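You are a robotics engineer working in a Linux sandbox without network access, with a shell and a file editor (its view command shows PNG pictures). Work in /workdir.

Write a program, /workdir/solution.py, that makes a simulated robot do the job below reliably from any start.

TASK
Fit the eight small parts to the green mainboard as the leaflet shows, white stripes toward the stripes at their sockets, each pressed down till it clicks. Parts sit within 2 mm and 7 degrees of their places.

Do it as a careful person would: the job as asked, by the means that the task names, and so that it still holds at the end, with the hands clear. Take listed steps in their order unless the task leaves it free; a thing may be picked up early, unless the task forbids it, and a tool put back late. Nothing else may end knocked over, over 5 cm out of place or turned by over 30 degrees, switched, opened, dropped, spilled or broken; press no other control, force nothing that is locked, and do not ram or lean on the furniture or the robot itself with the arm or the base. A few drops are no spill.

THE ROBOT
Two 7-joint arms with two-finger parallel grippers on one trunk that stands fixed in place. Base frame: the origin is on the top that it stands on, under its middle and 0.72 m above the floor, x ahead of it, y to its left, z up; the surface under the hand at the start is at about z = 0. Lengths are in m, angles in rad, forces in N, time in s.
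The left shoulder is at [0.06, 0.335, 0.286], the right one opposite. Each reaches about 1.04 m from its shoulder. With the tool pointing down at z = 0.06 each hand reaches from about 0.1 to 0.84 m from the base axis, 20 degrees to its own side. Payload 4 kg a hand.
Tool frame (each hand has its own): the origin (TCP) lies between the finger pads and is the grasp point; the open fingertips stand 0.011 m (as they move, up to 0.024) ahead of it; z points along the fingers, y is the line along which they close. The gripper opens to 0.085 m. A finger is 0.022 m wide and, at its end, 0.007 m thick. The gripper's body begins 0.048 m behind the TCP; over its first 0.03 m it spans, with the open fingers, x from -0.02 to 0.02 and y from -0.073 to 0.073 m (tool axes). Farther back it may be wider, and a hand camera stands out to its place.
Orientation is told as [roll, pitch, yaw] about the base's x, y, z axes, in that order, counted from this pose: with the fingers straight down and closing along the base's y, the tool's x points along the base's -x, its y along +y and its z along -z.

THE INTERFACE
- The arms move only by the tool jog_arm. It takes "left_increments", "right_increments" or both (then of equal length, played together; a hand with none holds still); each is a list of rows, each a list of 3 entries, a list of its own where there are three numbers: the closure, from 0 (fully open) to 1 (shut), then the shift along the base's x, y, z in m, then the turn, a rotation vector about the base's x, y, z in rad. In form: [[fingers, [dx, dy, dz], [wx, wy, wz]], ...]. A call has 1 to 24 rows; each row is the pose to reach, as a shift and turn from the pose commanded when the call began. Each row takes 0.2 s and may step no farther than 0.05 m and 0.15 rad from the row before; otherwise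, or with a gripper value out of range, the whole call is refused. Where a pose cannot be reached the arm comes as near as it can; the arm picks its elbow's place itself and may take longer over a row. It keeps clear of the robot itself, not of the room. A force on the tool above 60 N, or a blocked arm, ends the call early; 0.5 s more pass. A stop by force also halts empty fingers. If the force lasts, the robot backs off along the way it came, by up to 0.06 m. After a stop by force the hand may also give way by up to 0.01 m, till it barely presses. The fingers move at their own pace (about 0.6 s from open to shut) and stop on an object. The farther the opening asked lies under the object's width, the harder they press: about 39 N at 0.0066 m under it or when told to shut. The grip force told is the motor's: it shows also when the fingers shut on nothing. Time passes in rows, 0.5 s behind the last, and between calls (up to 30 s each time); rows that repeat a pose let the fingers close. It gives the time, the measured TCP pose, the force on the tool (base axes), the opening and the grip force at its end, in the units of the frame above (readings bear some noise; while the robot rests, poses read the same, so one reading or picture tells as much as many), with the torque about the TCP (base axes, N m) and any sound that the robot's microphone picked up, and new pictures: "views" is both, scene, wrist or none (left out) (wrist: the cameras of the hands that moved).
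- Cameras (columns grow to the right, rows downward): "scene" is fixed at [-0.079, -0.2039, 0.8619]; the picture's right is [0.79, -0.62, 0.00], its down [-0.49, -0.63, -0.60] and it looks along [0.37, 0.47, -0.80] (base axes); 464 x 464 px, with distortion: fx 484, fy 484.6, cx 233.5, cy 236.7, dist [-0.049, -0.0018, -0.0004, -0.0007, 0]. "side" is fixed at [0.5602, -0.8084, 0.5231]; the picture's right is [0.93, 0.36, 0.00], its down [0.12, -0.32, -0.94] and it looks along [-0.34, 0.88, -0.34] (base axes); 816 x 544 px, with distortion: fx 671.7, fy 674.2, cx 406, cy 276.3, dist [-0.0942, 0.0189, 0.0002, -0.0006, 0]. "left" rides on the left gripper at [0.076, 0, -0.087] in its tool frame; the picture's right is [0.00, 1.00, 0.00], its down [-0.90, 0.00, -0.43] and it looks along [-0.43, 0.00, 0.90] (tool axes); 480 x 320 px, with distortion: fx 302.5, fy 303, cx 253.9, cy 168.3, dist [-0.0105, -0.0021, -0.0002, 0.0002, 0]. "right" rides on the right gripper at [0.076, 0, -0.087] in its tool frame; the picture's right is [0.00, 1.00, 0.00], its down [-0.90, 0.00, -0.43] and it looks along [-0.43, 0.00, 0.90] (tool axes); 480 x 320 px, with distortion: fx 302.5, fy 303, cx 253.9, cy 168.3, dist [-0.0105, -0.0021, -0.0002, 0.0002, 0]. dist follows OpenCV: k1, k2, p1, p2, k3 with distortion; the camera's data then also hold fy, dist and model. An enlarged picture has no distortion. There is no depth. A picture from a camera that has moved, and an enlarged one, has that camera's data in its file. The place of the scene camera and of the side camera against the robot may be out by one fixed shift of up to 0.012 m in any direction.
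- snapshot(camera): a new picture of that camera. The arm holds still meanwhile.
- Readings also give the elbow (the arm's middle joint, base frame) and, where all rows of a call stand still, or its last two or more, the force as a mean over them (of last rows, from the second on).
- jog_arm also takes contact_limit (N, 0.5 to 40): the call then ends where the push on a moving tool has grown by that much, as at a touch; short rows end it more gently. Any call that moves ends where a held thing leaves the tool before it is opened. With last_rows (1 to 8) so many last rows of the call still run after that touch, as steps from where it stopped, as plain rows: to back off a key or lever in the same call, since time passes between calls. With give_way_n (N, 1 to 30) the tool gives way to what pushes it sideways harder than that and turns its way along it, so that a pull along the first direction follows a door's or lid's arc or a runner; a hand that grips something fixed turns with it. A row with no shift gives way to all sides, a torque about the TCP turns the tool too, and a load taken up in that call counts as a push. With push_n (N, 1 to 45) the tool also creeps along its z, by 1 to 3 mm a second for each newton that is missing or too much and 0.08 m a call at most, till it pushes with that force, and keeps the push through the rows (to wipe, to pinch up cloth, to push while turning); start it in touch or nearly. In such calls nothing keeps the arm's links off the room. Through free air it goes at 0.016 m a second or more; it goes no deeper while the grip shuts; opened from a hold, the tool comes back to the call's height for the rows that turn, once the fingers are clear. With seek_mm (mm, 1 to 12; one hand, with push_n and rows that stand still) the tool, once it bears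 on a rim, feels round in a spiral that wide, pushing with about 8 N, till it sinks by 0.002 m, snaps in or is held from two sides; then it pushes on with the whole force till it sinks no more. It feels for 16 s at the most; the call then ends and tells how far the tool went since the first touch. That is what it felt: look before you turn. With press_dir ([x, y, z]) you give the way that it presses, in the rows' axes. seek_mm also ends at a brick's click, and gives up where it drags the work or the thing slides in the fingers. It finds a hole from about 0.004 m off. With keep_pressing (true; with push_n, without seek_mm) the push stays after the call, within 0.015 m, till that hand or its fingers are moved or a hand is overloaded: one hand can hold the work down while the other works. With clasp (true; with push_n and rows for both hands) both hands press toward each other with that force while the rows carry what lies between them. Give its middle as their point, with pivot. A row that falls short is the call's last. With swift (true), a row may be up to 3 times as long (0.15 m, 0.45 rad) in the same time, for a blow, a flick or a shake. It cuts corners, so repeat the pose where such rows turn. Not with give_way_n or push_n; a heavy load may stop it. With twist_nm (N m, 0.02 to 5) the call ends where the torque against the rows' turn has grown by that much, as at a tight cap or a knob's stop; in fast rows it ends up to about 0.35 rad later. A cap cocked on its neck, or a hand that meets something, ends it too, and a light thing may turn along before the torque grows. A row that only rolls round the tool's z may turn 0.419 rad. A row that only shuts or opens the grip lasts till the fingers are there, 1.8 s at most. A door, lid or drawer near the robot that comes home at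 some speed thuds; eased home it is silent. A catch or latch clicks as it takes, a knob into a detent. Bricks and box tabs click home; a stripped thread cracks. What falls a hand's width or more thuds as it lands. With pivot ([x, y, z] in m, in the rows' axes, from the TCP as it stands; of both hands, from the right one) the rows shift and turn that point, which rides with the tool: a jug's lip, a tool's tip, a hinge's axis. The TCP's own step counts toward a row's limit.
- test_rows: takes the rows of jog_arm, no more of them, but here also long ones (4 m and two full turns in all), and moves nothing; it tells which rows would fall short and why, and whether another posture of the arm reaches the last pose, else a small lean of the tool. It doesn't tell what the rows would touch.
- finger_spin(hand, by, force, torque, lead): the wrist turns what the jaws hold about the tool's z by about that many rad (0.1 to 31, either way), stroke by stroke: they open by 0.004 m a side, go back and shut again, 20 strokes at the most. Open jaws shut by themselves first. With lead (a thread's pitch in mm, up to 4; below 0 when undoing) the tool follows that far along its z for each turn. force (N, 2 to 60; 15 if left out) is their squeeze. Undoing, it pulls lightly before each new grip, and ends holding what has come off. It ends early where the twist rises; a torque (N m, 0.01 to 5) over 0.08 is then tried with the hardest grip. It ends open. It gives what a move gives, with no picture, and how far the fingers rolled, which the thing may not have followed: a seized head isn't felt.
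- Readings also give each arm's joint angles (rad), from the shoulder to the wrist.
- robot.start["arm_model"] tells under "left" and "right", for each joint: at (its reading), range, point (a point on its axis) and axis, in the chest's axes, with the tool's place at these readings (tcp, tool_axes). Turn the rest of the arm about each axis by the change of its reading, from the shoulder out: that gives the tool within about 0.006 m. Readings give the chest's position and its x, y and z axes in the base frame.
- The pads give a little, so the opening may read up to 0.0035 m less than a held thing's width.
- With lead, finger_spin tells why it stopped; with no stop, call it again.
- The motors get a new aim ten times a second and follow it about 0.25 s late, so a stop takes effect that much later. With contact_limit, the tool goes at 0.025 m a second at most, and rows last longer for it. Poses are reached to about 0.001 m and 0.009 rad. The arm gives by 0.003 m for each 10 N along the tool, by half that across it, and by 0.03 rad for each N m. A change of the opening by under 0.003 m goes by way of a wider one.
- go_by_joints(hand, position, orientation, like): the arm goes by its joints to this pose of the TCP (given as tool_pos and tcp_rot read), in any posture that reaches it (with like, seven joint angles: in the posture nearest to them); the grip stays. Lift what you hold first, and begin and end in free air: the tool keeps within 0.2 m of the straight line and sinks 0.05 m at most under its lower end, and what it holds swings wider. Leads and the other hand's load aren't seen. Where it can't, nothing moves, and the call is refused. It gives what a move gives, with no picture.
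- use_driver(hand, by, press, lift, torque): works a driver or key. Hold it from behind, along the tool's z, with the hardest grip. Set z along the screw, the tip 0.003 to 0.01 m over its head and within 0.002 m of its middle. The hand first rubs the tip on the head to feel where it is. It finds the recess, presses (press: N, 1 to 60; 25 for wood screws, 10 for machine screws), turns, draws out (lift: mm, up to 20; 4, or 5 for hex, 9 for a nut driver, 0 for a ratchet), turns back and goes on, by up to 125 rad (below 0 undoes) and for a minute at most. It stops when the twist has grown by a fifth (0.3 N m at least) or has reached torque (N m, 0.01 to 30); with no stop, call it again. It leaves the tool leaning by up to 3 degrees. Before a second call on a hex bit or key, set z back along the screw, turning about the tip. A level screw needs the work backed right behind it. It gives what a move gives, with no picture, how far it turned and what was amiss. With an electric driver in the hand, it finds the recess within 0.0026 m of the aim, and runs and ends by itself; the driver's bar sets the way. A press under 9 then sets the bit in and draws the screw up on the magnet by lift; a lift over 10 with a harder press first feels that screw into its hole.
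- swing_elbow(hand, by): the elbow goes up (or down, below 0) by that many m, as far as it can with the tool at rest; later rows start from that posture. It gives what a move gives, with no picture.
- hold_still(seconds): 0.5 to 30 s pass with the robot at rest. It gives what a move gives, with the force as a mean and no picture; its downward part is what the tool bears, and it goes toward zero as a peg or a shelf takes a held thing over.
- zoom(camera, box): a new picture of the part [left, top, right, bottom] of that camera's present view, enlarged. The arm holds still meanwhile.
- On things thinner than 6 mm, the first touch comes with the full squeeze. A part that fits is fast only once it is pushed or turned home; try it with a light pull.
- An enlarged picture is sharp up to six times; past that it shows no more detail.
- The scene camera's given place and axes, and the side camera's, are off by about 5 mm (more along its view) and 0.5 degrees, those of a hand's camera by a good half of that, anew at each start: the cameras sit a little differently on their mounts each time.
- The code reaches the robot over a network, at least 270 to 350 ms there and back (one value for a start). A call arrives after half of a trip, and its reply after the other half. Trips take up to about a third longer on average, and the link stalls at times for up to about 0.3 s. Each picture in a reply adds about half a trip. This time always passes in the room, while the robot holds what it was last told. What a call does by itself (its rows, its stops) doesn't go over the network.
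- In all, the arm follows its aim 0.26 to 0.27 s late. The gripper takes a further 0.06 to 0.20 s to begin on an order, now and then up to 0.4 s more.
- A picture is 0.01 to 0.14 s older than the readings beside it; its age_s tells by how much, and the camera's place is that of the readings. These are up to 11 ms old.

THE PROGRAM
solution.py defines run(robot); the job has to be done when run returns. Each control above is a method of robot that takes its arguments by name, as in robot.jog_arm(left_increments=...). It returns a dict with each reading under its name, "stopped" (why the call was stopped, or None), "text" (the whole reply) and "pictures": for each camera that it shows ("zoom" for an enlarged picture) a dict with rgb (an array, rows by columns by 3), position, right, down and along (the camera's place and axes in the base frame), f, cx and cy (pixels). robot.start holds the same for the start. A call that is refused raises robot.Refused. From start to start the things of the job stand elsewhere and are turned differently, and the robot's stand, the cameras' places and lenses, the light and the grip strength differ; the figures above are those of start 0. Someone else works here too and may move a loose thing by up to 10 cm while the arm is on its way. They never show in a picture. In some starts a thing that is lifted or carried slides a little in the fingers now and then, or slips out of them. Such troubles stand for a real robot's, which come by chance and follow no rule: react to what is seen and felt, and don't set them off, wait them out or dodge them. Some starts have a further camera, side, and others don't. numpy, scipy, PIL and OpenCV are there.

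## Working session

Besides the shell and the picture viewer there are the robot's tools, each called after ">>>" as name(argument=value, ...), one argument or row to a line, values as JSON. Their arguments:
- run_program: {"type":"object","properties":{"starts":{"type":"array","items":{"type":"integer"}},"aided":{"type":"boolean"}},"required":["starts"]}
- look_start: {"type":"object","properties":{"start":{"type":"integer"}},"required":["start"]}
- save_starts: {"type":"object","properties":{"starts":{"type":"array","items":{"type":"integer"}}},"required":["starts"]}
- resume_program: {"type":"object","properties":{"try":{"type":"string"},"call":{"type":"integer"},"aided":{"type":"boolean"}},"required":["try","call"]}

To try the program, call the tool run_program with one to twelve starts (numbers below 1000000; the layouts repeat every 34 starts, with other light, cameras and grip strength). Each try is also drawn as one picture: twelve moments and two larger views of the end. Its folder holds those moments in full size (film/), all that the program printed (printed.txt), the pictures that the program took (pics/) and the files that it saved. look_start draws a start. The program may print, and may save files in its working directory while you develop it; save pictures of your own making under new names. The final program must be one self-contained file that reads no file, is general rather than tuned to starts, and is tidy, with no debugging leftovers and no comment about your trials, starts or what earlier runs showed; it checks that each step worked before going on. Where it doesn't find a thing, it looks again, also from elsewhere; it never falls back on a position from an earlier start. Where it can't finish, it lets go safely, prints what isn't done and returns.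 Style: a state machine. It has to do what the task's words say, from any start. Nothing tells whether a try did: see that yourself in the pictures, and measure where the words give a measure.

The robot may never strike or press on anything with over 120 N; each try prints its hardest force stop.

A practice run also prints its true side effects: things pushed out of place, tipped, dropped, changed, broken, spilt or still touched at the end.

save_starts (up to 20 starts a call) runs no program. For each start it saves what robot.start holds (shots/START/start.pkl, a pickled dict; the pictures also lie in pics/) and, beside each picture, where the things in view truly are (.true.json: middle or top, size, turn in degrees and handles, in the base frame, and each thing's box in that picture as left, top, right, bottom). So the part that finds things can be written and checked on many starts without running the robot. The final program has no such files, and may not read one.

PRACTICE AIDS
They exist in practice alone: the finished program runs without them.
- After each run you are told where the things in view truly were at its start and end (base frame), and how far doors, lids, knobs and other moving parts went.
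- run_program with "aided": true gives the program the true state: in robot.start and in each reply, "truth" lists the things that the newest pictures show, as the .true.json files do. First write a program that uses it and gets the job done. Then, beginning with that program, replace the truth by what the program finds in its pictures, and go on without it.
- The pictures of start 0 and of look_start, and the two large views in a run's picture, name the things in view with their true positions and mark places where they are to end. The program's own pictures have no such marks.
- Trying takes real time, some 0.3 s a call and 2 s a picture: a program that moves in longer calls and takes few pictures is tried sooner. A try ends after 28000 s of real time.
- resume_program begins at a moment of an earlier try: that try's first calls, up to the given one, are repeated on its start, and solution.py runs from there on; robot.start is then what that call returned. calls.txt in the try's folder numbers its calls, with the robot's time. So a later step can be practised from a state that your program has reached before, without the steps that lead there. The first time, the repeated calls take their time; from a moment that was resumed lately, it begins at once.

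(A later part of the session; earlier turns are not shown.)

>>> run_program(
  starts=[200,201,202,203,204,205,206,207,208,209,210,211],
)

```text
start 200: the program ran to its end; ended at 761 s after 286 calls; force stops 0; side effects: none; picture: runs/034_start200/film.png
truly, at the start (base frame, m): driver module middle [0.317, 0.35, 0.012], turned 136.0 degrees; driver module middle [0.285, 0.468, 0.012], turned 78.0 degrees; driver module middle [0.288, 0.174, 0.012], turned 45.0 degrees; processor module middle [0.046, 0.235, 0.01], turned -107.0 degrees; plug-in relay middle [0.367, 0.235, 0.017], turned -83.0 degrees; flat fuse middle [0.254, 0.513, 0.002], turned 180.0 degrees; motor connector middle [0.237, 0.063, 0.011], turned -156.0 degrees; power connector middle [0.309, 0.283, 0.011], turned 100.0 degrees; thumb nut middle [0.255, -0.084, 0.022], turned -90.0 degrees; ring roller middle [0.201, -0.072, 0.019], turned -90.0 degrees; thumb nut middle [0.255, -0.136, 0.022], turned -90.0 degrees; mainboard leaflet middle [0.505, 0.337, 0.133], turned -88.0 degrees; ring roller middle [0.201, -0.11, 0.019], turned -90.0 degrees; peg holder middle [0.215, -0.11, 0.008], turned -90.0 degrees; ring roller middle [0.163, -0.072, 0.019], turned -90.0 degrees; ring roller middle [0.201, -0.148, 0.019], turned -90.0 degrees
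truly, at the end (base frame, m): driver module middle [0.231, 0.273, 0.031], turned -90.0 degrees; driver module middle [0.231, 0.311, 0.031], turned -90.0 degrees; driver module middle [0.231, 0.235, 0.031], turned -90.0 degrees; processor module middle [0.182, 0.309, 0.03], turned -89.0 degrees; plug-in relay middle [0.23, 0.195, 0.036], turned -90.0 degrees; flat fuse middle [0.177, 0.272, 0.03], turned -90.0 degrees; motor connector middle [0.175, 0.233, 0.03], turned -89.0 degrees; power connector middle [0.175, 0.195, 0.03], turned -90.0 degrees
ALIGN: the hand was stopped on its way to the socket
CARRY: a move was stopped: stopped (left hand): the held thing left the tool; the commanded pose is now the measured one
All eight parts are fitted.

start 201: the program ran to its end; ended at 613 s after 255 calls; force stops 0; side effects: none; picture: runs/034_start201/film.png
truly, at the start (base frame, m): driver module middle [0.173, 0.284, 0.012], turned -67.0 degrees; driver module middle [0.422, 0.322, 0.012], turned 125.0 degrees; driver module middle [0.344, 0.524, 0.012], turned -5.0 degrees; processor module middle [0.309, 0.46, 0.01], turned 84.0 degrees; plug-in relay middle [0.074, 0.157, 0.017], turned 72.0 degrees; flat fuse middle [0.442, 0.459, 0.002], turned 56.0 degrees; motor connector middle [0.42, 0.384, 0.011], turned 118.0 degrees; power connector middle [0.261, 0.101, 0.011], turned -58.0 degrees; thumb nut middle [0.355, -0.084, 0.022], turned -90.0 degrees; ring roller middle [0.301, -0.072, 0.019], turned -90.0 degrees; ring roller middle [0.263, -0.072, 0.019], turned -90.0 degrees; thumb nut middle [0.355, -0.136, 0.022], turned -90.0 degrees; ring roller middle [0.301, -0.11, 0.019], turned -90.0 degrees; peg holder middle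 [0.315, -0.11, 0.008], turned -90.0 degrees; ring roller middle [0.263, -0.11, 0.019], turned -90.0 degrees; ring roller middle [0.301, -0.148, 0.019], turned -90.0 degrees
truly, at the end (base frame, m): driver module middle [0.331, 0.273, 0.031], turned -90.0 degrees; driver module middle [0.331, 0.235, 0.031], turned -90.0 degrees; driver module middle [0.331, 0.311, 0.031], turned -90.0 degrees; processor module middle [0.282, 0.308, 0.03], turned -90.0 degrees; plug-in relay middle [0.33, 0.195, 0.036], turned -90.0 degrees; flat fuse middle [0.277, 0.272, 0.029], turned -90.0 degrees; motor connector middle [0.275, 0.233, 0.03], turned -90.0 degrees; power connector middle [0.275, 0.195, 0.03], turned -90.0 degrees
All eight parts are fitted.

start 202: the program ran to its end; ended at 478 s after 211 calls; force stops 0; side effects: none; picture: runs/034_start202/film.png
truly, at the start (base frame, m): driver module middle [0.294, 0.381, 0.012], turned -81.0 degrees; driver module middle [0.402, 0.161, 0.012], turned 172.0 degrees; driver module middle [0.378, 0.227, 0.012], turned -84.0 degrees; processor module middle [0.087, 0.233, 0.01], turned 165.0 degrees; plug-in relay middle [0.245, 0.002, 0.017], turned 74.0 degrees; flat fuse middle [0.39, 0.402, 0.002], turned 9.0 degrees; motor connector middle [0.168, 0.063, 0.011], turned -57.0 degrees; power connector middle [0.404, 0.059, 0.011], turned -134.0 degrees; thumb nut middle [0.305, -0.134, 0.022], turned -90.0 degrees; ring roller middle [0.251, -0.122, 0.019], turned -90.0 degrees; mainboard leaflet middle [0.554, 0.193, 0.133], turned -96.0 degrees; thumb nut middle [0.305, -0.186, 0.022], turned -90.0 degrees; ring roller middle [0.213, -0.122, 0.019], turned -90.0 degrees; ring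 roller middle [0.251, -0.16, 0.019], turned -90.0 degrees; peg holder middle [0.265, -0.16, 0.008], turned -90.0 degrees; ring roller middle [0.213, -0.16, 0.019], turned -90.0 degrees
truly, at the end (base frame, m): driver module middle [0.281, 0.185, 0.031], turned -90.0 degrees; driver module middle [0.281, 0.223, 0.031], turned -90.0 degrees; driver module middle [0.281, 0.261, 0.031], turned -90.0 degrees; processor module middle [0.232, 0.259, 0.03], turned -90.0 degrees; plug-in relay middle [0.28, 0.145, 0.036], turned -90.0 degrees; flat fuse middle [0.227, 0.223, 0.029], turned -90.0 degrees; motor connector middle [0.225, 0.183, 0.03], turned -90.0 degrees; power connector middle [0.225, 0.145, 0.03], turned -90.0 degrees
All eight parts are fitted.

start 203: the program ran to its end; ended at 529 s after 216 calls; force stops 0; side effects: none; picture: runs/034_start203/film.png
truly, at the start (base frame, m): driver module middle [0.06, 0.751, 0.012], turned -82.0 degrees; driver module middle [0.312, 0.731, 0.012], turned -1.0 degrees; driver module middle [0.05, 0.67, 0.012], turned 130.0 degrees; processor module middle [0.323, 0.541, 0.01], turned 52.0 degrees; plug-in relay middle [0.262, 0.407, 0.017], turned 133.0 degrees; flat fuse middle [0.235, 0.702, 0.002], turned -126.0 degrees; motor connector middle [0.178, 0.29, 0.011], turned -87.0 degrees; power connector middle [0.084, 0.557, 0.011], turned 132.0 degrees; reducer leaflet middle [0.529, 0.025, 0.133], turned -90.0 degrees; fuse holder middle [0.17, 0.705, 0.007], turned -90.0 degrees; thumb nut middle [0.255, 0.164, 0.022], turned -90.0 degrees; lobed disc middle [0.247, -0.113, 0.022], turned -75.0 degrees; ring roller middle [0.201, 0.152, 0.019], turned -90.0 degrees;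 thumb nut middle [0.255, 0.216, 0.022], turned -90.0 degrees; disc holder middle [0.215, -0.115, 0.011], turned -90.0 degrees; ring roller middle [0.201, 0.19, 0.019], turned -90.0 degrees
truly, at the end (base frame, m): driver module middle [0.231, 0.611, 0.031], turned -90.0 degrees; driver module middle [0.231, 0.573, 0.031], turned -90.0 degrees; driver module middle [0.231, 0.535, 0.031], turned -90.0 degrees; processor module middle [0.182, 0.609, 0.03], turned -90.0 degrees; plug-in relay middle [0.23, 0.495, 0.036], turned -90.0 degrees; flat fuse middle [0.177, 0.572, 0.03], turned -90.0 degrees; motor connector middle [0.175, 0.533, 0.03], turned -90.0 degrees; power connector middle [0.175, 0.495, 0.03], turned -90.0 degrees
All eight parts are fitted.

start 204: the program ran to its end; ended at 617 s after 250 calls; force stops 0; side effects: none; picture: runs/034_start204/film.png
truly, at the start (base frame, m): driver module middle [0.087, 0.237, 0.012], turned 6.0 degrees; driver module middle [0.312, 0.539, 0.012], turned -32.0 degrees; driver module middle [0.415, 0.408, 0.012], turned 167.0 degrees; processor module middle [0.223, 0.507, 0.01], turned -124.0 degrees; plug-in relay middle [0.222, 0.044, 0.017], turned 173.0 degrees; flat fuse middle [0.324, 0.047, 0.002], turned -139.0 degrees; motor connector middle [0.245, -0.039, 0.011], turned 0.0 degrees; power connector middle [0.359, 0.183, 0.011], turned 142.0 degrees; mainboard leaflet middle [0.519, 0.137, 0.133], turned -92.0 degrees; thumb nut middle [0.305, -0.134, 0.022], turned -90.0 degrees; ring roller middle [0.251, -0.122, 0.019], turned -90.0 degrees; thumb nut middle [0.305, -0.186, 0.022], turned -90.0 degrees; ring roller middle [0.213, -0.122, 0.019], turned -90.0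 degrees; ring roller middle [0.251, -0.16, 0.019], turned -90.0 degrees; peg holder middle [0.265, -0.16, 0.008], turned -90.0 degrees; ring roller middle [0.213, -0.16, 0.019], turned -90.0 degrees
truly, at the end (base frame, m): driver module middle [0.281, 0.185, 0.031], turned -90.0 degrees; driver module middle [0.281, 0.223, 0.031], turned -90.0 degrees; driver module middle [0.281, 0.261, 0.031], turned -90.0 degrees; processor module middle [0.232, 0.259, 0.03], turned -90.0 degrees; plug-in relay middle [0.28, 0.145, 0.037], turned -90.0 degrees; flat fuse middle [0.227, 0.222, 0.03], turned -90.0 degrees; motor connector middle [0.225, 0.183, 0.03], turned -89.0 degrees; power connector middle [0.225, 0.145, 0.03], turned -90.0 degrees
All eight parts are fitted.

start 205: the program ran to its end; ended at 535 s after 228 calls; force stops 0; side effects: none; picture: runs/034_start205/film.png
truly, at the start (base frame, m): driver module middle [0.328, 0.413, 0.012], turned -60.0 degrees; driver module middle [0.08, 0.514, 0.012], turned 67.0 degrees; driver module middle [0.422, 0.31, 0.012], turned -46.0 degrees; processor module middle [0.435, 0.368, 0.01], turned 43.0 degrees; plug-in relay middle [0.444, 0.203, 0.017], turned -98.0 degrees; flat fuse middle [0.191, 0.179, 0.002], turned -23.0 degrees; motor connector middle [0.229, 0.213, 0.011], turned 106.0 degrees; power connector middle [0.106, 0.151, 0.011], turned -129.0 degrees; thumb nut middle [0.355, -0.084, 0.022], turned -90.0 degrees; ring roller middle [0.301, -0.072, 0.019], turned -90.0 degrees; ring roller middle [0.263, -0.072, 0.019], turned -90.0 degrees; thumb nut middle [0.355, -0.136, 0.022], turned -90.0 degrees; ring roller middle [0.301, -0.11, 0.019], turned -90.0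 degrees; mainboard leaflet middle [0.597, 0.225, 0.133], turned -97.0 degrees; ring roller middle [0.263, -0.11, 0.019], turned -90.0 degrees; peg holder middle [0.315, -0.11, 0.008], turned -90.0 degrees
truly, at the end (base frame, m): driver module middle [0.331, 0.273, 0.031], turned -90.0 degrees; driver module middle [0.331, 0.235, 0.031], turned -90.0 degrees; driver module middle [0.331, 0.311, 0.031], turned -90.0 degrees; processor module middle [0.282, 0.309, 0.03], turned -90.0 degrees; plug-in relay middle [0.33, 0.195, 0.036], turned -90.0 degrees; flat fuse middle [0.277, 0.272, 0.029], turned -90.0 degrees; motor connector middle [0.275, 0.233, 0.03], turned -90.0 degrees; power connector middle [0.275, 0.195, 0.03], turned -90.0 degrees
All eight parts are fitted.

start 206: the program ran to its end; ended at 591 s after 246 calls; force stops 0; side effects: none; picture: runs/034_start206/film.png
truly, at the start (base frame, m): driver module middle [0.295, 0.466, 0.012], turned -117.0 degrees; driver module middle [0.366, 0.404, 0.012], turned -8.0 degrees; driver module middle [0.354, 0.315, 0.012], turned 69.0 degrees; processor module middle [0.148, 0.476, 0.01], turned -99.0 degrees; plug-in relay middle [0.307, 0.155, 0.017], turned -119.0 degrees; flat fuse middle [0.127, 0.382, 0.002], turned 47.0 degrees; motor connector middle [0.338, 0.225, 0.011], turned -40.0 degrees; power connector middle [0.068, 0.17, 0.011], turned -32.0 degrees; mainboard leaflet middle [0.552, 0.33, 0.133], turned -96.0 degrees; thumb nut middle [0.305, -0.034, 0.022], turned -90.0 degrees; thumb nut middle [0.305, -0.086, 0.022], turned -90.0 degrees; ring roller middle [0.251, -0.022, 0.019], turned -90.0 degrees; ring roller middle [0.251, -0.06, 0.019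], turned -90.0 degrees; ring roller middle [0.213, -0.022, 0.019], turned -90.0 degrees; peg holder middle [0.265, -0.06, 0.008], turned -90.0 degrees; ring roller middle [0.251, -0.098, 0.019], turned -90.0 degrees
truly, at the end (base frame, m): driver module middle [0.281, 0.361, 0.031], turned -90.0 degrees; driver module middle [0.281, 0.285, 0.031], turned -90.0 degrees; driver module middle [0.281, 0.323, 0.031], turned -90.0 degrees; processor module middle [0.232, 0.359, 0.03], turned -90.0 degrees; plug-in relay middle [0.28, 0.245, 0.036], turned -90.0 degrees; flat fuse middle [0.227, 0.322, 0.03], turned -90.0 degrees; motor connector middle [0.225, 0.283, 0.03], turned -90.0 degrees; power connector middle [0.225, 0.245, 0.03], turned -90.0 degrees
GRASP: the fingers did not close on the driver module as planned
All eight parts are fitted.

start 207: the program ran to its end; ended at 579 s after 231 calls; force stops 0; side effects: none; picture: runs/034_start207/film.png
truly, at the start (base frame, m): driver module middle [0.31, 0.46, 0.012], turned -43.0 degrees; driver module middle [0.116, 0.124, 0.012], turned 29.0 degrees; driver module middle [0.384, 0.209, 0.012], turned 86.0 degrees; processor module middle [0.378, 0.287, 0.01], turned 52.0 degrees; plug-in relay middle [0.374, 0.135, 0.017], turned -26.0 degrees; flat fuse middle [0.094, 0.462, 0.002], turned 106.0 degrees; motor connector middle [0.153, -0.037, 0.011], turned -40.0 degrees; power connector middle [0.153, 0.161, 0.011], turned 103.0 degrees; mainboard leaflet middle [0.565, 0.144, 0.133], turned -89.0 degrees; thumb nut middle [0.305, -0.134, 0.022], turned -90.0 degrees; fuse holder middle [0.22, 0.355, 0.007], turned -90.0 degrees; ring roller middle [0.251, -0.122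, 0.019], turned -90.0 degrees; ring roller middle [0.213, -0.122, 0.019], turned -90.0 degrees; thumb nut middle [0.305, -0.186, 0.022], turned -90.0 degrees; ring roller middle [0.251, -0.16, 0.019], turned -90.0 degrees; peg holder middle [0.265, -0.16, 0.008], turned -90.0 degrees
truly, at the end (base frame, m): driver module middle [0.281, 0.223, 0.031], turned -90.0 degrees; driver module middle [0.281, 0.185, 0.031], turned -90.0 degrees; driver module middle [0.281, 0.261, 0.031], turned -90.0 degrees; processor module middle [0.232, 0.259, 0.03], turned -89.0 degrees; plug-in relay middle [0.28, 0.145, 0.036], turned -90.0 degrees; flat fuse middle [0.227, 0.222, 0.03], turned -90.0 degrees; motor connector middle [0.225, 0.183, 0.03], turned -90.0 degrees; power connector middle [0.225, 0.145, 0.03], turned -90.0 degrees
All eight parts are fitted.

start 208: the program ran to its end; ended at 556 s after 221 calls; force stops 0; side effects: none; picture: runs/034_start208/film.png
truly, at the start (base frame, m): driver module middle [0.33, 0.477, 0.012], turned 74.0 degrees; driver module middle [0.225, 0.509, 0.012], turned 9.0 degrees; driver module middle [0.147, 0.228, 0.012], turned -11.0 degrees; processor module middle [0.179, 0.18, 0.01], turned 101.0 degrees; plug-in relay middle [0.183, 0.304, 0.017], turned -55.0 degrees; flat fuse middle [0.425, 0.161, 0.002], turned -14.0 degrees; motor connector middle [0.419, 0.436, 0.011], turned -179.0 degrees; power connector middle [0.169, 0.103, 0.011], turned -126.0 degrees; thumb nut middle [0.355, -0.084, 0.022], turned -90.0 degrees; ring roller middle [0.301, -0.072, 0.019], turned -90.0 degrees; ring roller middle [0.263, -0.072, 0.019], turned -90.0 degrees; mainboard leaflet middle [0.57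, 0.363, 0.133], turned -95.0 degrees; ring roller middle [0.301, -0.11, 0.019], turned -90.0 degrees; thumb nut middle [0.355, -0.136, 0.022], turned -90.0 degrees; peg holder middle [0.315, -0.11, 0.008], turned -90.0 degrees; ring roller middle [0.263, -0.11, 0.019], turned -90.0 degrees
truly, at the end (base frame, m): driver module middle [0.331, 0.235, 0.031], turned -90.0 degrees; driver module middle [0.331, 0.311, 0.031], turned -90.0 degrees; driver module middle [0.331, 0.273, 0.031], turned -90.0 degrees; processor module middle [0.282, 0.309, 0.03], turned -90.0 degrees; plug-in relay middle [0.33, 0.195, 0.036], turned -90.0 degrees; flat fuse middle [0.277, 0.272, 0.03], turned -90.0 degrees; motor connector middle [0.275, 0.233, 0.03], turned -90.0 degrees; power connector middle [0.275, 0.195, 0.03], turned -90.0 degrees
All eight parts are fitted.

start 209: the program ran to its end; ended at 831 s after 332 calls; force stops 0; side effects: none; picture: runs/034_start209/film.png
truly, at the start (base frame, m): driver module middle [0.232, 0.23, 0.012], turned 63.0 degrees; driver module middle [0.076, 0.128, 0.012], turned 89.0 degrees; driver module middle [0.171, 0.322, 0.012], turned 74.0 degrees; processor module middle [0.028, 0.186, 0.01], turned -146.0 degrees; plug-in relay middle [0.321, 0.168, 0.017], turned 10.0 degrees; flat fuse middle [0.224, 0.355, 0.002], turned 51.0 degrees; motor connector middle [0.073, -0.059, 0.011], turned 139.0 degrees; power connector middle [0.071, 0.072, 0.011], turned -100.0 degrees; mainboard leaflet middle [0.515, -0.002, 0.133], turned -89.0 degrees; fuse holder middle [0.17, 0.205, 0.007], turned -90.0 degrees; thumb nut middle [0.255, -0.284, 0.022], turned -90.0 degrees; ring roller middle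 [0.201, -0.272, 0.019], turned -90.0 degrees
truly, at the end (base frame, m): driver module middle [0.231, 0.073, 0.031], turned -90.0 degrees; driver module middle [0.231, 0.111, 0.031], turned -90.0 degrees; driver module middle [0.231, 0.035, 0.031], turned -90.0 degrees; processor module middle [0.182, 0.109, 0.03], turned -90.0 degrees; plug-in relay middle [0.23, -0.006, 0.037], turned -90.0 degrees; flat fuse middle [0.177, 0.072, 0.03], turned -90.0 degrees; motor connector middle [0.175, 0.033, 0.03], turned -90.0 degrees; power connector middle [0.175, -0.005, 0.03], turned -89.0 degrees
GRASP: the fingers did not close on the flat fuse as planned
PUSH_HOME: the flat fuse does not go into its socket
REACH: the power connector is no longer where it was
All eight parts are fitted.

start 210: the program ran to its end; ended at 653 s after 261 calls; force stops 0; side effects: none; picture: runs/034_start210/film.png
truly, at the start (base frame, m): driver module middle [0.228, 0.526, 0.012], turned 106.0 degrees; driver module middle [0.289, 0.406, 0.012], turned 68.0 degrees; driver module middle [0.368, 0.432, 0.012], turned -33.0 degrees; processor module middle [0.224, 0.42, 0.01], turned -87.0 degrees; plug-in relay middle [0.335, 0.242, 0.017], turned 12.0 degrees; flat fuse middle [0.128, 0.241, 0.002], turned 86.0 degrees; motor connector middle [0.42, 0.107, 0.011], turned 112.0 degrees; power connector middle [0.329, -0.01, 0.011], turned -24.0 degrees; mainboard leaflet middle [0.571, 0.213, 0.133], turned -88.0 degrees; thumb nut middle [0.305, -0.134, 0.022], turned -90.0 degrees; ring roller middle [0.251, -0.122, 0.019], turned -90.0 degrees; ring roller middle [0.213, -0.122, 0.019], turned -90.0 degrees; thumb nut middle [0.305, -0.186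, 0.022], turned -90.0 degrees; ring roller middle [0.251, -0.16, 0.019], turned -90.0 degrees; peg holder middle [0.265, -0.16, 0.008], turned -90.0 degrees; ring roller middle [0.213, -0.16, 0.019], turned -90.0 degrees
truly, at the end (base frame, m): driver module middle [0.281, 0.223, 0.031], turned -90.0 degrees; driver module middle [0.281, 0.261, 0.031], turned -90.0 degrees; driver module middle [0.281, 0.185, 0.031], turned -90.0 degrees; processor module middle [0.232, 0.259, 0.03], turned -89.0 degrees; plug-in relay middle [0.28, 0.146, 0.037], turned -90.0 degrees; flat fuse middle [0.227, 0.222, 0.029], turned -90.0 degrees; motor connector middle [0.225, 0.183, 0.03], turned -90.0 degrees; power connector middle [0.225, 0.145, 0.03], turned -90.0 degrees
GRASP: the fingers did not close on the driver module as planned
All eight parts are fitted.

start 211: the program ran to its end; ended at 748 s after 308 calls; force stops 0; side effects: none; picture: runs/034_start211/film.png
truly, at the start (base frame, m): driver module middle [0.318, 0.144, 0.012], turned -95.0 degrees; driver module middle [0.272, 0.346, 0.012], turned -166.0 degrees; driver module middle [0.322, 0.213, 0.012], turned 55.0 degrees; processor module middle [0.352, 0.447, 0.01], turned 46.0 degrees; plug-in relay middle [0.168, -0.009, 0.017], turned -43.0 degrees; flat fuse middle [0.234, 0.448, 0.002], turned -51.0 degrees; motor connector middle [0.107, 0.219, 0.011], turned -13.0 degrees; power connector middle [0.216, 0.023, 0.011], turned 143.0 degrees; mainboard leaflet middle [0.507, 0.174, 0.133], turned -83.0 degrees; ring roller middle [0.201, -0.172, 0.019], turned -90.0 degrees; ring roller middle [0.163, -0.172, 0.019], turned -90.0 degrees; ring roller middle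 [0.201, -0.21, 0.019], turned -90.0 degrees
truly, at the end (base frame, m): driver module middle [0.231, 0.173, 0.031], turned -90.0 degrees; driver module middle [0.231, 0.135, 0.031], turned -90.0 degrees; driver module middle [0.231, 0.211, 0.031], turned -90.0 degrees; processor module middle [0.182, 0.209, 0.03], turned -90.0 degrees; plug-in relay middle [0.23, 0.095, 0.036], turned -90.0 degrees; flat fuse middle [0.177, 0.172, 0.03], turned 90.0 degrees; motor connector middle [0.175, 0.133, 0.03], turned -91.0 degrees; power connector middle [0.175, 0.095, 0.03], turned -90.0 degrees
LIFT: the flat fuse has left its place in the fingers
CARRY: a move was stopped: stopped (left hand): the held thing left the tool; the commanded pose is now the measured one
All eight parts are fitted.
```

```bash
cd /workdir; cat dev/clicks.py | head -20; head -3 runs/034_start209/calls.txt; grep -l -E "not heard|not clearly|Not fitted|gave no click" runs/034_*/printed.txt; md5sum solution.py
```

```text
import glob,re,sys
for d in sorted(glob.glob(f'/workdir/runs/{int(sys.argv[1]):03d}_start*')):
    out=[]; st=''; t=open(d+'/full.txt').read()
    for l in t.split('\n'):
        m=re.search(r'plan_transfer \S+ (\w\w\w)',l)
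        if m: k=m[1]
        if l.startswith('INSERT t'): out.append(k)
        if l.startswith('PUSH_HOME t'): out.append('P')
        if 'push_n' in l and ('snap' in l or 'click' in l): out[-1]+='*'
    print(d.split('start')[1],' '.join(out))
1 1.6 s zoom
2 6.5 s go_by_joints
3 9.5 s go_by_joints
0840b08ffe8476678db9d32dbb947e26  solution.py
```

View /workdir/runs/034_start209/film.png

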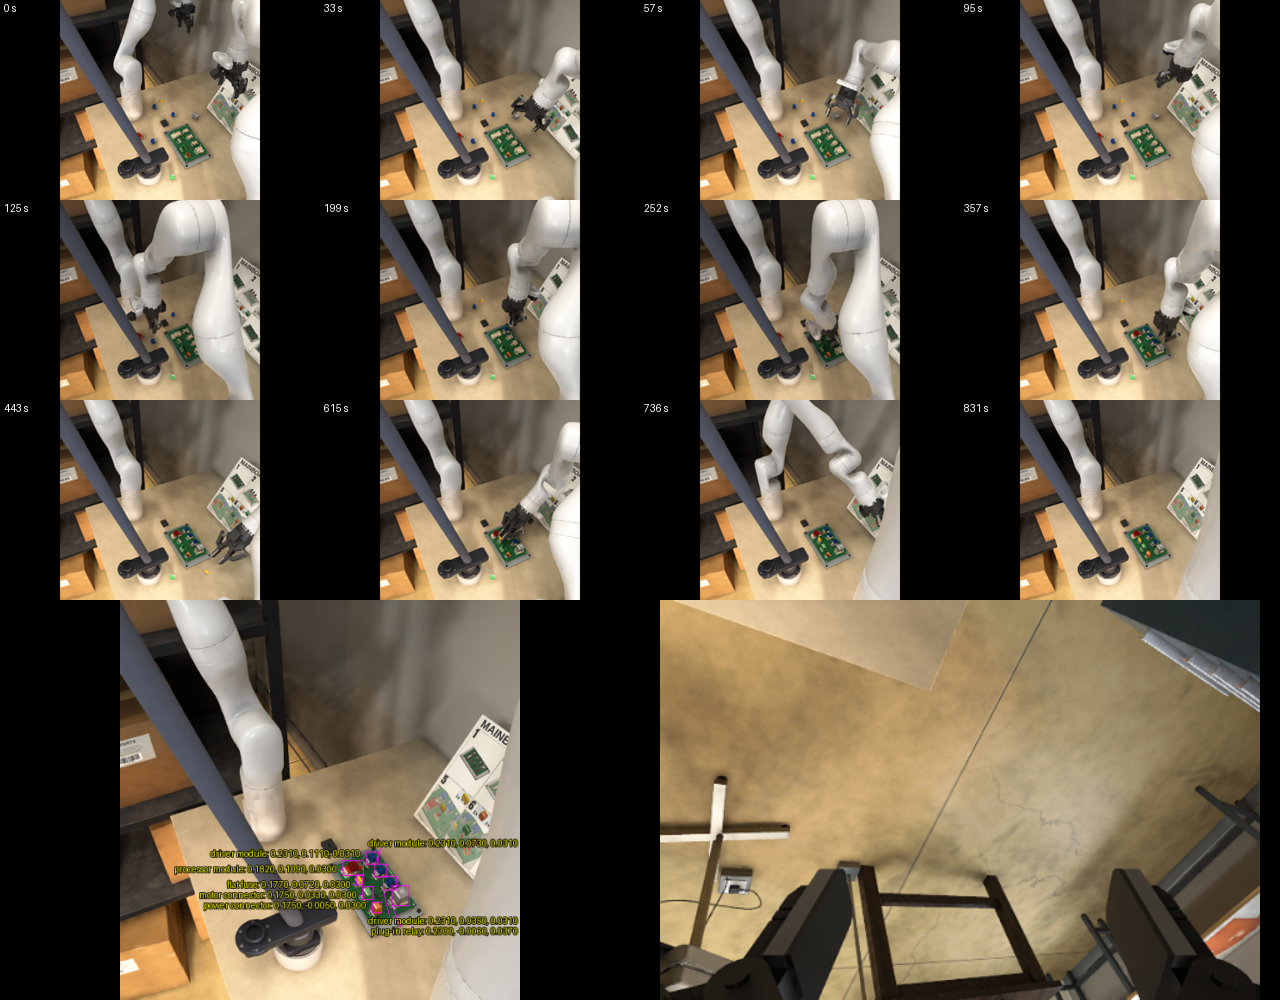

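>>> run_program(
  starts=[212,213,214,215,216,217,218,219,220,221,222],
)

```text
start 212: the program ran to its end; ended at 736 s after 303 calls; force stops 0; side effects: none; picture: runs/035_start212/film.png
truly, at the start (base frame, m): driver module middle [0.27, 0.371, 0.012], turned -142.0 degrees; driver module middle [0.152, 0.204, 0.012], turned -78.0 degrees; driver module middle [0.313, 0.446, 0.012], turned -32.0 degrees; processor module middle [0.332, 0.49, 0.01], turned 87.0 degrees; plug-in relay middle [0.387, 0.192, 0.017], turned 146.0 degrees; flat fuse middle [0.197, 0.517, 0.002], turned -78.0 degrees; motor connector middle [0.158, 0.085, 0.011], turned -127.0 degrees; power connector middle [0.335, 0.228, 0.011], turned 130.0 degrees; mainboard leaflet middle [0.54, 0.144, 0.133], turned -94.0 degrees; thumb nut middle [0.305, -0.134, 0.022], turned -90.0 degrees; ring roller middle [0.251, -0.122, 0.019], turned -90.0 degrees; thumb nut middle [0.305, -0.186, 0.022], turned -90.0 degrees; ring roller middle [0.213, -0.122, 0.019], turned -90.0 degrees; ring roller middle [0.251, -0.16, 0.019], turned -90.0 degrees; peg holder middle [0.265, -0.16, 0.008], turned -90.0 degrees; ring roller middle [0.213, -0.16, 0.019], turned -90.0 degrees
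truly, at the end (base frame, m): driver module middle [0.281, 0.261, 0.031], turned -90.0 degrees; driver module middle [0.281, 0.185, 0.031], turned -90.0 degrees; driver module middle [0.281, 0.223, 0.031], turned -90.0 degrees; processor module middle [0.232, 0.259, 0.03], turned -89.0 degrees; plug-in relay middle [0.28, 0.145, 0.036], turned -90.0 degrees; flat fuse middle [0.227, 0.222, 0.03], turned -90.0 degrees; motor connector middle [0.225, 0.183, 0.03], turned -90.0 degrees; power connector middle [0.225, 0.145, 0.03], turned -90.0 degrees
PUSH_HOME: the processor module does not go into its socket
All eight parts are fitted.

start 213: the program ran to its end; ended at 780 s after 323 calls; force stops 0; side effects: none; picture: runs/035_start213/film.png
truly, at the start (base frame, m): driver module middle [0.189, 0.554, 0.012], turned -88.0 degrees; driver module middle [0.366, 0.393, 0.012], turned -124.0 degrees; driver module middle [0.246, 0.156, 0.012], turned -143.0 degrees; processor module middle [0.286, 0.659, 0.01], turned 88.0 degrees; plug-in relay middle [0.268, 0.5, 0.017], turned 169.0 degrees; flat fuse middle [0.389, 0.543, 0.002], turned 9.0 degrees; motor connector middle [0.361, 0.435, 0.011], turned -169.0 degrees; power connector middle [0.316, 0.205, 0.011], turned 177.0 degrees; thumb nut middle [0.255, 0.016, 0.022], turned -90.0 degrees; thumb nut middle [0.255, -0.036, 0.022], turned -90.0 degrees; mainboard leaflet middle [0.528, 0.379, 0.133], turned -91.0 degrees; ring roller middle [0.201, 0.028, 0.019], turned -90.0 degrees; ring roller middle [0.201, -0.01, 0.019], turned -90.0 degrees; peg holder middle [0.215, -0.01, 0.008], turned -90.0 degrees; ring roller middle [0.201, -0.048, 0.019], turned -90.0 degrees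; ring roller middle [0.163, 0.028, 0.019], turned -90.0 degrees
truly, at the end (base frame, m): driver module middle [0.231, 0.411, 0.031], turned -90.0 degrees; driver module middle [0.231, 0.373, 0.031], turned -90.0 degrees; driver module middle [0.231, 0.335, 0.031], turned -90.0 degrees; processor module middle [0.182, 0.409, 0.03], turned -90.0 degrees; plug-in relay middle [0.23, 0.295, 0.036], turned -90.0 degrees; flat fuse middle [0.177, 0.372, 0.03], turned -90.0 degrees; motor connector middle [0.175, 0.333, 0.03], turned -90.0 degrees; power connector middle [0.175, 0.295, 0.03], turned -91.0 degrees
ALIGN: the hand was stopped on its way to the socket
REACH: there is no free route
All eight parts are fitted.

start 214: the program ran to its end; ended at 1892 s after 691 calls; force stops 0; side effects: none; picture: runs/035_start214/film.png
truly, at the start (base frame, m): driver module middle [0.223, 0.309, 0.012], turned 144.0 degrees; driver module middle [0.102, 0.033, 0.012], turned -171.0 degrees; driver module middle [0.351, -0.048, 0.012], turned -136.0 degrees; processor module middle [0.332, 0.15, 0.01], turned 165.0 degrees; plug-in relay middle [0.217, -0.191, 0.017], turned -62.0 degrees; flat fuse middle [0.274, 0.282, 0.002], turned 11.0 degrees; motor connector middle [0.126, -0.02, 0.011], turned -162.0 degrees; power connector middle [0.229, 0.166, 0.011], turned 119.0 degrees; mainboard leaflet middle [0.496, 0.156, 0.133], turned -93.0 degrees; thumb nut middle [0.255, -0.284, 0.022], turned -90.0 degrees; thumb nut middle [0.255, -0.336, 0.022], turned -90.0 degrees; ring roller middle [0.201, -0.272, 0.019], turned -90.0 degrees; ring roller middle [0.201, -0.31, 0.019], turned -90.0 degrees; peg holder middle [0.215,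 -0.31, 0.008], turned -90.0 degrees; reducer leaflet middle [0.529, -0.475, 0.133], turned -90.0 degrees; ring roller middle [0.163, -0.272, 0.019], turned -90.0 degrees
truly, at the end (base frame, m): driver module middle [0.231, 0.111, 0.031], turned -90.0 degrees; driver module middle [0.23, 0.032, 0.034], turned -90.0 degrees; driver module middle [0.231, 0.073, 0.031], turned -90.0 degrees; processor module middle [0.182, 0.109, 0.03], turned -90.0 degrees; plug-in relay middle [0.23, -0.005, 0.036], turned -90.0 degrees; flat fuse middle [0.177, 0.072, 0.029], turned -90.0 degrees; motor connector middle [0.175, 0.033, 0.03], turned -90.0 degrees; power connector middle [0.175, -0.005, 0.03], turned -90.0 degrees
GRASP: the fingers did not close on the driver module as planned
REACH: the driver module is no longer where it was
REACH: the driver module is no longer where it was
SLIDE: the fingertips did not touch the driver module
REACH: the driver module is no longer where it was
REACH: the driver module is no longer where it was
PUSH_HOME: the flat fuse does not go into its socket
All eight parts are fitted.

start 215: the program ran to its end; ended at 513 s after 209 calls; force stops 0; side effects: none; picture: runs/035_start215/film.png
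truly, at the start (base frame, m): driver module middle [0.298, 0.199, 0.012], turned -43.0 degrees; driver module middle [0.319, 0.359, 0.012], turned 13.0 degrees; driver module middle [0.184, 0.365, 0.012], turned -162.0 degrees; processor module middle [0.338, 0.283, 0.01], turned 5.0 degrees; plug-in relay middle [0.252, -0.166, 0.017], turned -97.0 degrees; flat fuse middle [0.282, 0.311, 0.002], turned 55.0 degrees; motor connector middle [0.07, 0.123, 0.011], turned -51.0 degrees; power connector middle [0.326, 0.161, 0.011], turned 35.0 degrees; mainboard leaflet middle [0.502, -0.023, 0.133], turned -87.0 degrees; fuse holder middle [0.17, 0.205, 0.007], turned -90.0 degrees; thumb nut middle [0.255, -0.284, 0.022], turned -90.0 degrees; ring roller middle [0.201, -0.272, 0.019], turned -90.0 degrees
truly, at the end (base frame, m): driver module middle [0.231, 0.111, 0.031], turned -90.0 degrees; driver module middle [0.231, 0.073, 0.031], turned -90.0 degrees; driver module middle [0.231, 0.035, 0.031], turned -90.0 degrees; processor module middle [0.182, 0.109, 0.03], turned -89.0 degrees; plug-in relay middle [0.23, -0.005, 0.036], turned -90.0 degrees; flat fuse middle [0.177, 0.072, 0.03], turned -90.0 degrees; motor connector middle [0.175, 0.033, 0.03], turned -90.0 degrees; power connector middle [0.175, -0.005, 0.03], turned -90.0 degrees
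GRASP: the fingers did not close on the flat fuse as planned
All eight parts are fitted.

start 216: the program ran to its end; ended at 549 s after 226 calls; force stops 0; side effects: none; picture: runs/035_start216/film.png
truly, at the start (base frame, m): driver module middle [0.321, 0.406, 0.012], turned -87.0 degrees; driver module middle [0.3, 0.266, 0.012], turned 38.0 degrees; driver module middle [0.284, -0.006, 0.012], turned 9.0 degrees; processor module middle [0.343, 0.147, 0.01], turned 77.0 degrees; plug-in relay middle [0.127, 0.23, 0.017], turned 132.0 degrees; flat fuse middle [0.275, 0.193, 0.005], turned 91.0 degrees; motor connector middle [0.083, 0.152, 0.011], turned -141.0 degrees; power connector middle [0.097, -0.068, 0.011], turned -149.0 degrees; mainboard leaflet middle [0.501, 0.221, 0.133], turned -85.0 degrees; thumb nut middle [0.255, -0.184, 0.022], turned -90.0 degrees; fuse holder middle [0.17, 0.305, 0.007], turned -90.0 degrees; ring roller middle [0.201, -0.172, 0.019], turned -90.0 degrees; thumb nut middle [0.255, -0.236, 0.022], turned -90.0 degrees; ring roller middle [0.201, -0.21, 0.019], turned -90.0 degrees; ring roller middle [0.163, -0.172, 0.019], turned -90.0 degrees; peg holder middle [0.215, -0.21, 0.008], turned -90.0 degrees
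truly, at the end (base frame, m): driver module middle [0.231, 0.173, 0.031], turned -90.0 degrees; driver module middle [0.231, 0.211, 0.031], turned -90.0 degrees; driver module middle [0.231, 0.135, 0.031], turned -90.0 degrees; processor module middle [0.182, 0.209, 0.03], turned -90.0 degrees; plug-in relay middle [0.23, 0.095, 0.036], turned -90.0 degrees; flat fuse middle [0.177, 0.172, 0.029], turned -90.0 degrees; motor connector middle [0.175, 0.133, 0.03], turned -90.0 degrees; power connector middle [0.175, 0.095, 0.03], turned -91.0 degrees
All eight parts are fitted.

start 217: the program ran to its end; ended at 607 s after 255 calls; force stops 0; side effects: none; picture: runs/035_start217/film.png
truly, at the start (base frame, m): driver module middle [0.294, 0.619, 0.012], turned -142.0 degrees; driver module middle [0.347, 0.455, 0.012], turned 109.0 degrees; driver module middle [0.236, 0.539, 0.012], turned -111.0 degrees; processor module middle [0.41, 0.392, 0.01], turned -93.0 degrees; plug-in relay middle [0.412, 0.165, 0.017], turned 3.0 degrees; flat fuse middle [0.445, 0.508, 0.002], turned -144.0 degrees; motor connector middle [0.386, 0.242, 0.011], turned -161.0 degrees; power connector middle [0.392, 0.341, 0.011], turned -47.0 degrees; thumb nut middle [0.305, -0.034, 0.022], turned -90.0 degrees; thumb nut middle [0.305, -0.086, 0.022], turned -90.0 degrees; ring roller middle [0.251, -0.022, 0.019], turned -90.0 degrees; ring roller middle [0.251, -0.06, 0.019], turned -90.0 degrees; peg holder middle [0.265, -0.06, 0.008], turned -90.0 degrees; ring roller middle [0.251, -0.098, 0.019], turned -90.0 degrees; ring roller middle [0.213, -0.022, 0.019], turned -90.0 degrees; ring roller middle [0.213, -0.06, 0.019], turned -90.0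 degrees
truly, at the end (base frame, m): driver module middle [0.281, 0.361, 0.031], turned -90.0 degrees; driver module middle [0.281, 0.285, 0.031], turned -90.0 degrees; driver module middle [0.281, 0.323, 0.031], turned -90.0 degrees; processor module middle [0.232, 0.359, 0.03], turned -90.0 degrees; plug-in relay middle [0.28, 0.245, 0.036], turned -90.0 degrees; flat fuse middle [0.227, 0.322, 0.03], turned -90.0 degrees; motor connector middle [0.225, 0.283, 0.03], turned -90.0 degrees; power connector middle [0.225, 0.245, 0.03], turned -90.0 degrees
REACH: the flat fuse is no longer where it was
All eight parts are fitted.

start 218: the program ran to its end; ended at 602 s after 251 calls; force stops 0; side effects: none; picture: runs/035_start218/film.png
truly, at the start (base frame, m): driver module middle [0.371, 0.259, 0.012], turned 38.0 degrees; driver module middle [0.274, 0.386, 0.012], turned -67.0 degrees; driver module middle [0.145, 0.276, 0.012], turned -81.0 degrees; processor module middle [0.195, 0.467, 0.01], turned 27.0 degrees; plug-in relay middle [0.339, 0.17, 0.017], turned 60.0 degrees; flat fuse middle [0.204, 0.057, 0.002], turned -81.0 degrees; motor connector middle [0.33, 0.355, 0.011], turned -54.0 degrees; power connector middle [0.27, 0.032, 0.011], turned -18.0 degrees; mainboard leaflet middle [0.546, 0.151, 0.133], turned -85.0 degrees; thumb nut middle [0.305, -0.134, 0.022], turned -90.0 degrees; ring roller middle [0.251, -0.122, 0.019], turned -90.0 degrees; thumb nut middle [0.305, -0.186, 0.022], turned -90.0 degrees; ring roller middle [0.213, -0.122, 0.019], turned -90.0 degrees; ring roller middle [0.251, -0.16, 0.019], turned -90.0 degrees; peg holder middle [0.265, -0.16, 0.008], turned -90.0 degrees;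 ring roller middle [0.213, -0.16, 0.019], turned -90.0 degrees
truly, at the end (base frame, m): driver module middle [0.281, 0.261, 0.031], turned -90.0 degrees; driver module middle [0.281, 0.185, 0.031], turned -90.0 degrees; driver module middle [0.281, 0.223, 0.031], turned -90.0 degrees; processor module middle [0.232, 0.259, 0.03], turned -89.0 degrees; plug-in relay middle [0.28, 0.145, 0.036], turned -90.0 degrees; flat fuse middle [0.227, 0.222, 0.029], turned -90.0 degrees; motor connector middle [0.225, 0.183, 0.03], turned -90.0 degrees; power connector middle [0.225, 0.145, 0.03], turned -90.0 degrees
All eight parts are fitted.

start 219: the program ran to its end; ended at 721 s after 307 calls; force stops 0; side effects: none; picture: runs/035_start219/film.png
truly, at the start (base frame, m): driver module middle [0.241, 0.45, 0.012], turned 2.0 degrees; driver module middle [0.316, 0.469, 0.012], turned -8.0 degrees; driver module middle [0.317, 0.559, 0.012], turned 168.0 degrees; processor module middle [0.39, 0.394, 0.01], turned 29.0 degrees; plug-in relay middle [0.26, 0.016, 0.017], turned -12.0 degrees; flat fuse middle [0.386, 0.502, 0.002], turned 66.0 degrees; motor connector middle [0.254, 0.094, 0.011], turned -103.0 degrees; power connector middle [0.093, 0.186, 0.011], turned 173.0 degrees; thumb nut middle [0.355, -0.084, 0.022], turned -90.0 degrees; mainboard leaflet middle [0.559, 0.266, 0.133], turned -83.0 degrees; ring roller middle [0.301, -0.072, 0.019], turned -90.0 degrees; thumb nut middle [0.355, -0.136, 0.022], turned -90.0 degrees; ring roller middle [0.263, -0.072, 0.019], turned -90.0 degrees; ring roller middle [0.301, -0.11, 0.019], turned -90.0 degrees; fuse holder middle [0.27, 0.405, 0.007], turned -90.0 degrees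; ring roller middle [0.263, -0.11, 0.019], turned -90.0 degrees
truly, at the end (base frame, m): driver module middle [0.331, 0.273, 0.031], turned -90.0 degrees; driver module middle [0.331, 0.311, 0.031], turned -90.0 degrees; driver module middle [0.331, 0.235, 0.031], turned -90.0 degrees; processor module middle [0.282, 0.309, 0.03], turned -90.0 degrees; plug-in relay middle [0.33, 0.195, 0.036], turned -90.0 degrees; flat fuse middle [0.277, 0.272, 0.03], turned -90.0 degrees; motor connector middle [0.275, 0.233, 0.03], turned -90.0 degrees; power connector middle [0.275, 0.195, 0.03], turned -90.0 degrees
CARRY: a move was stopped: stopped (left hand): the held thing left the tool; the commanded pose is now the measured one
LIFT: the flat fuse has left its place in the fingers
All eight parts are fitted.

start 220: the program ran to its end; ended at 849 s after 356 calls; force stops 0; side effects: none; picture: runs/035_start220/film.png
truly, at the start (base frame, m): driver module middle [0.314, 0.374, 0.012], turned 50.0 degrees; driver module middle [0.297, 0.613, 0.012], turned 16.0 degrees; driver module middle [0.182, 0.579, 0.012], turned 169.0 degrees; processor module middle [0.116, 0.669, 0.01], turned 20.0 degrees; plug-in relay middle [0.348, 0.267, 0.017], turned 141.0 degrees; flat fuse middle [0.067, 0.442, 0.002], turned -25.0 degrees; motor connector middle [0.248, 0.137, 0.011], turned -145.0 degrees; power connector middle [0.306, 0.318, 0.011], turned 71.0 degrees; thumb nut middle [0.255, 0.016, 0.022], turned -90.0 degrees; thumb nut middle [0.255, -0.036, 0.022], turned -90.0 degrees; reducer leaflet middle [0.529, -0.175, 0.133], turned -90.0 degrees; ring roller middle [0.201, 0.028, 0.019], turned -90.0 degrees; ring roller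 middle [0.201, -0.01, 0.019], turned -90.0 degrees; ring roller middle [0.201, -0.048, 0.019], turned -90.0 degrees; fuse holder middle [0.17, 0.505, 0.007], turned -90.0 degrees; peg holder middle [0.215, -0.01, 0.008], turned -90.0 degrees
truly, at the end (base frame, m): driver module middle [0.231, 0.335, 0.031], turned -90.0 degrees; driver module middle [0.231, 0.411, 0.031], turned -90.0 degrees; driver module middle [0.231, 0.373, 0.031], turned -90.0 degrees; processor module middle [0.182, 0.409, 0.03], turned -90.0 degrees; plug-in relay middle [0.23, 0.295, 0.036], turned -90.0 degrees; flat fuse middle [0.177, 0.372, 0.03], turned -90.0 degrees; motor connector middle [0.175, 0.333, 0.03], turned -89.0 degrees; power connector middle [0.175, 0.295, 0.03], turned -90.0 degrees
CARRY: a move was stopped: stopped (left hand): the held thing left the tool; the commanded pose is now the measured one
GRASP: the fingers did not close on the relay as planned
CARRY: a move was stopped: stopped (right hand): the held thing left the tool; the commanded pose is now the measured one
All eight parts are fitted.

start 221: the program ran to its end; ended at 628 s after 259 calls; force stops 0; side effects: none; picture: runs/035_start221/film.png
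truly, at the start (base frame, m): driver module middle [0.155, 0.329, 0.012], turned -178.0 degrees; driver module middle [0.2, 0.408, 0.012], turned 89.0 degrees; driver module middle [0.384, 0.31, 0.012], turned -143.0 degrees; processor module middle [0.114, 0.16, 0.01], turned 130.0 degrees; plug-in relay middle [0.412, -0.009, 0.017], turned 112.0 degrees; flat fuse middle [0.328, 0.477, 0.002], turned 15.0 degrees; motor connector middle [0.386, 0.239, 0.011], turned -94.0 degrees; power connector middle [0.125, 0.275, 0.011], turned -22.0 degrees; mainboard leaflet middle [0.52, 0.243, 0.133], turned -88.0 degrees; thumb nut middle [0.305, -0.134, 0.022], turned -90.0 degrees; ring roller middle [0.251, -0.122, 0.019], turned -90.0 degrees; ring roller middle [0.213, -0.122, 0.019], turned -90.0 degrees; thumb nut middle [0.305, -0.186, 0.022], turned -90.0 degrees; ring roller middle [0.251, -0.16, 0.019], turned -90.0 degrees; peg holder middle [0.265, -0.16, 0.008], turned -90.0 degrees; ring roller middle [0.213, -0.16, 0.019], turned -90.0 degrees
truly, at the end (base frame, m): driver module middle [0.281, 0.185, 0.031], turned -90.0 degrees; driver module middle [0.281, 0.223, 0.031], turned -90.0 degrees; driver module middle [0.281, 0.261, 0.031], turned -90.0 degrees; processor module middle [0.232, 0.259, 0.03], turned -90.0 degrees; plug-in relay middle [0.28, 0.145, 0.036], turned -90.0 degrees; flat fuse middle [0.227, 0.222, 0.029], turned -90.0 degrees; motor connector middle [0.225, 0.183, 0.03], turned -90.0 degrees; power connector middle [0.225, 0.145, 0.03], turned -90.0 degrees
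CARRY: a move was stopped: stopped (right hand): the held thing left the tool; the commanded pose is now the measured one
CARRY: a move was stopped: stopped (right hand): the held thing left the tool; the commanded pose is now the measured one
All eight parts are fitted.

start 222: the program ran to its end; ended at 710 s after 294 calls; force stops 0; side effects: none; picture: runs/035_start222/film.png
truly, at the start (base frame, m): driver module middle [0.178, 0.25, 0.012], turned -86.0 degrees; driver module middle [0.418, 0.126, 0.012], turned -116.0 degrees; driver module middle [0.123, 0.249, 0.012], turned 34.0 degrees; processor module middle [0.367, 0.431, 0.01], turned 74.0 degrees; plug-in relay middle [0.242, -0.041, 0.017], turned 151.0 degrees; flat fuse middle [0.101, 0.083, 0.002], turned -153.0 degrees; motor connector middle [0.38, 0.274, 0.011], turned 41.0 degrees; power connector middle [0.076, -0.011, 0.011], turned -22.0 degrees; mainboard leaflet middle [0.559, 0.254, 0.133], turned -87.0 degrees; thumb nut middle [0.305, -0.134, 0.022], turned -90.0 degrees; ring roller middle [0.251, -0.122, 0.019], turned -90.0 degrees; ring roller middle [0.213, -0.122, 0.019], turned -90.0 degrees; thumb nut middle [0.305, -0.186, 0.022], turned -90.0 degrees; ring roller middle [0.251, -0.16, 0.019], turned -90.0 degrees; peg holder middle [0.265, -0.16, 0.008], turned -90.0 degrees; fuse holder middle [0.22, 0.355, 0.007], turned -90.0 degrees
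truly, at the end (base frame, m): driver module middle [0.281, 0.223, 0.031], turned -90.0 degrees; driver module middle [0.281, 0.261, 0.031], turned -90.0 degrees; driver module middle [0.281, 0.185, 0.031], turned -90.0 degrees; processor module middle [0.232, 0.259, 0.03], turned -90.0 degrees; plug-in relay middle [0.28, 0.145, 0.036], turned -90.0 degrees; flat fuse middle [0.227, 0.222, 0.029], turned -90.0 degrees; motor connector middle [0.225, 0.183, 0.03], turned -90.0 degrees; power connector middle [0.225, 0.145, 0.03], turned -90.0 degrees
GRASP: the fingers did not close on the driver module as planned
LIFT: the lift of the driver module was stopped
REACH: the power connector is no longer where it was
All eight parts are fitted.
```

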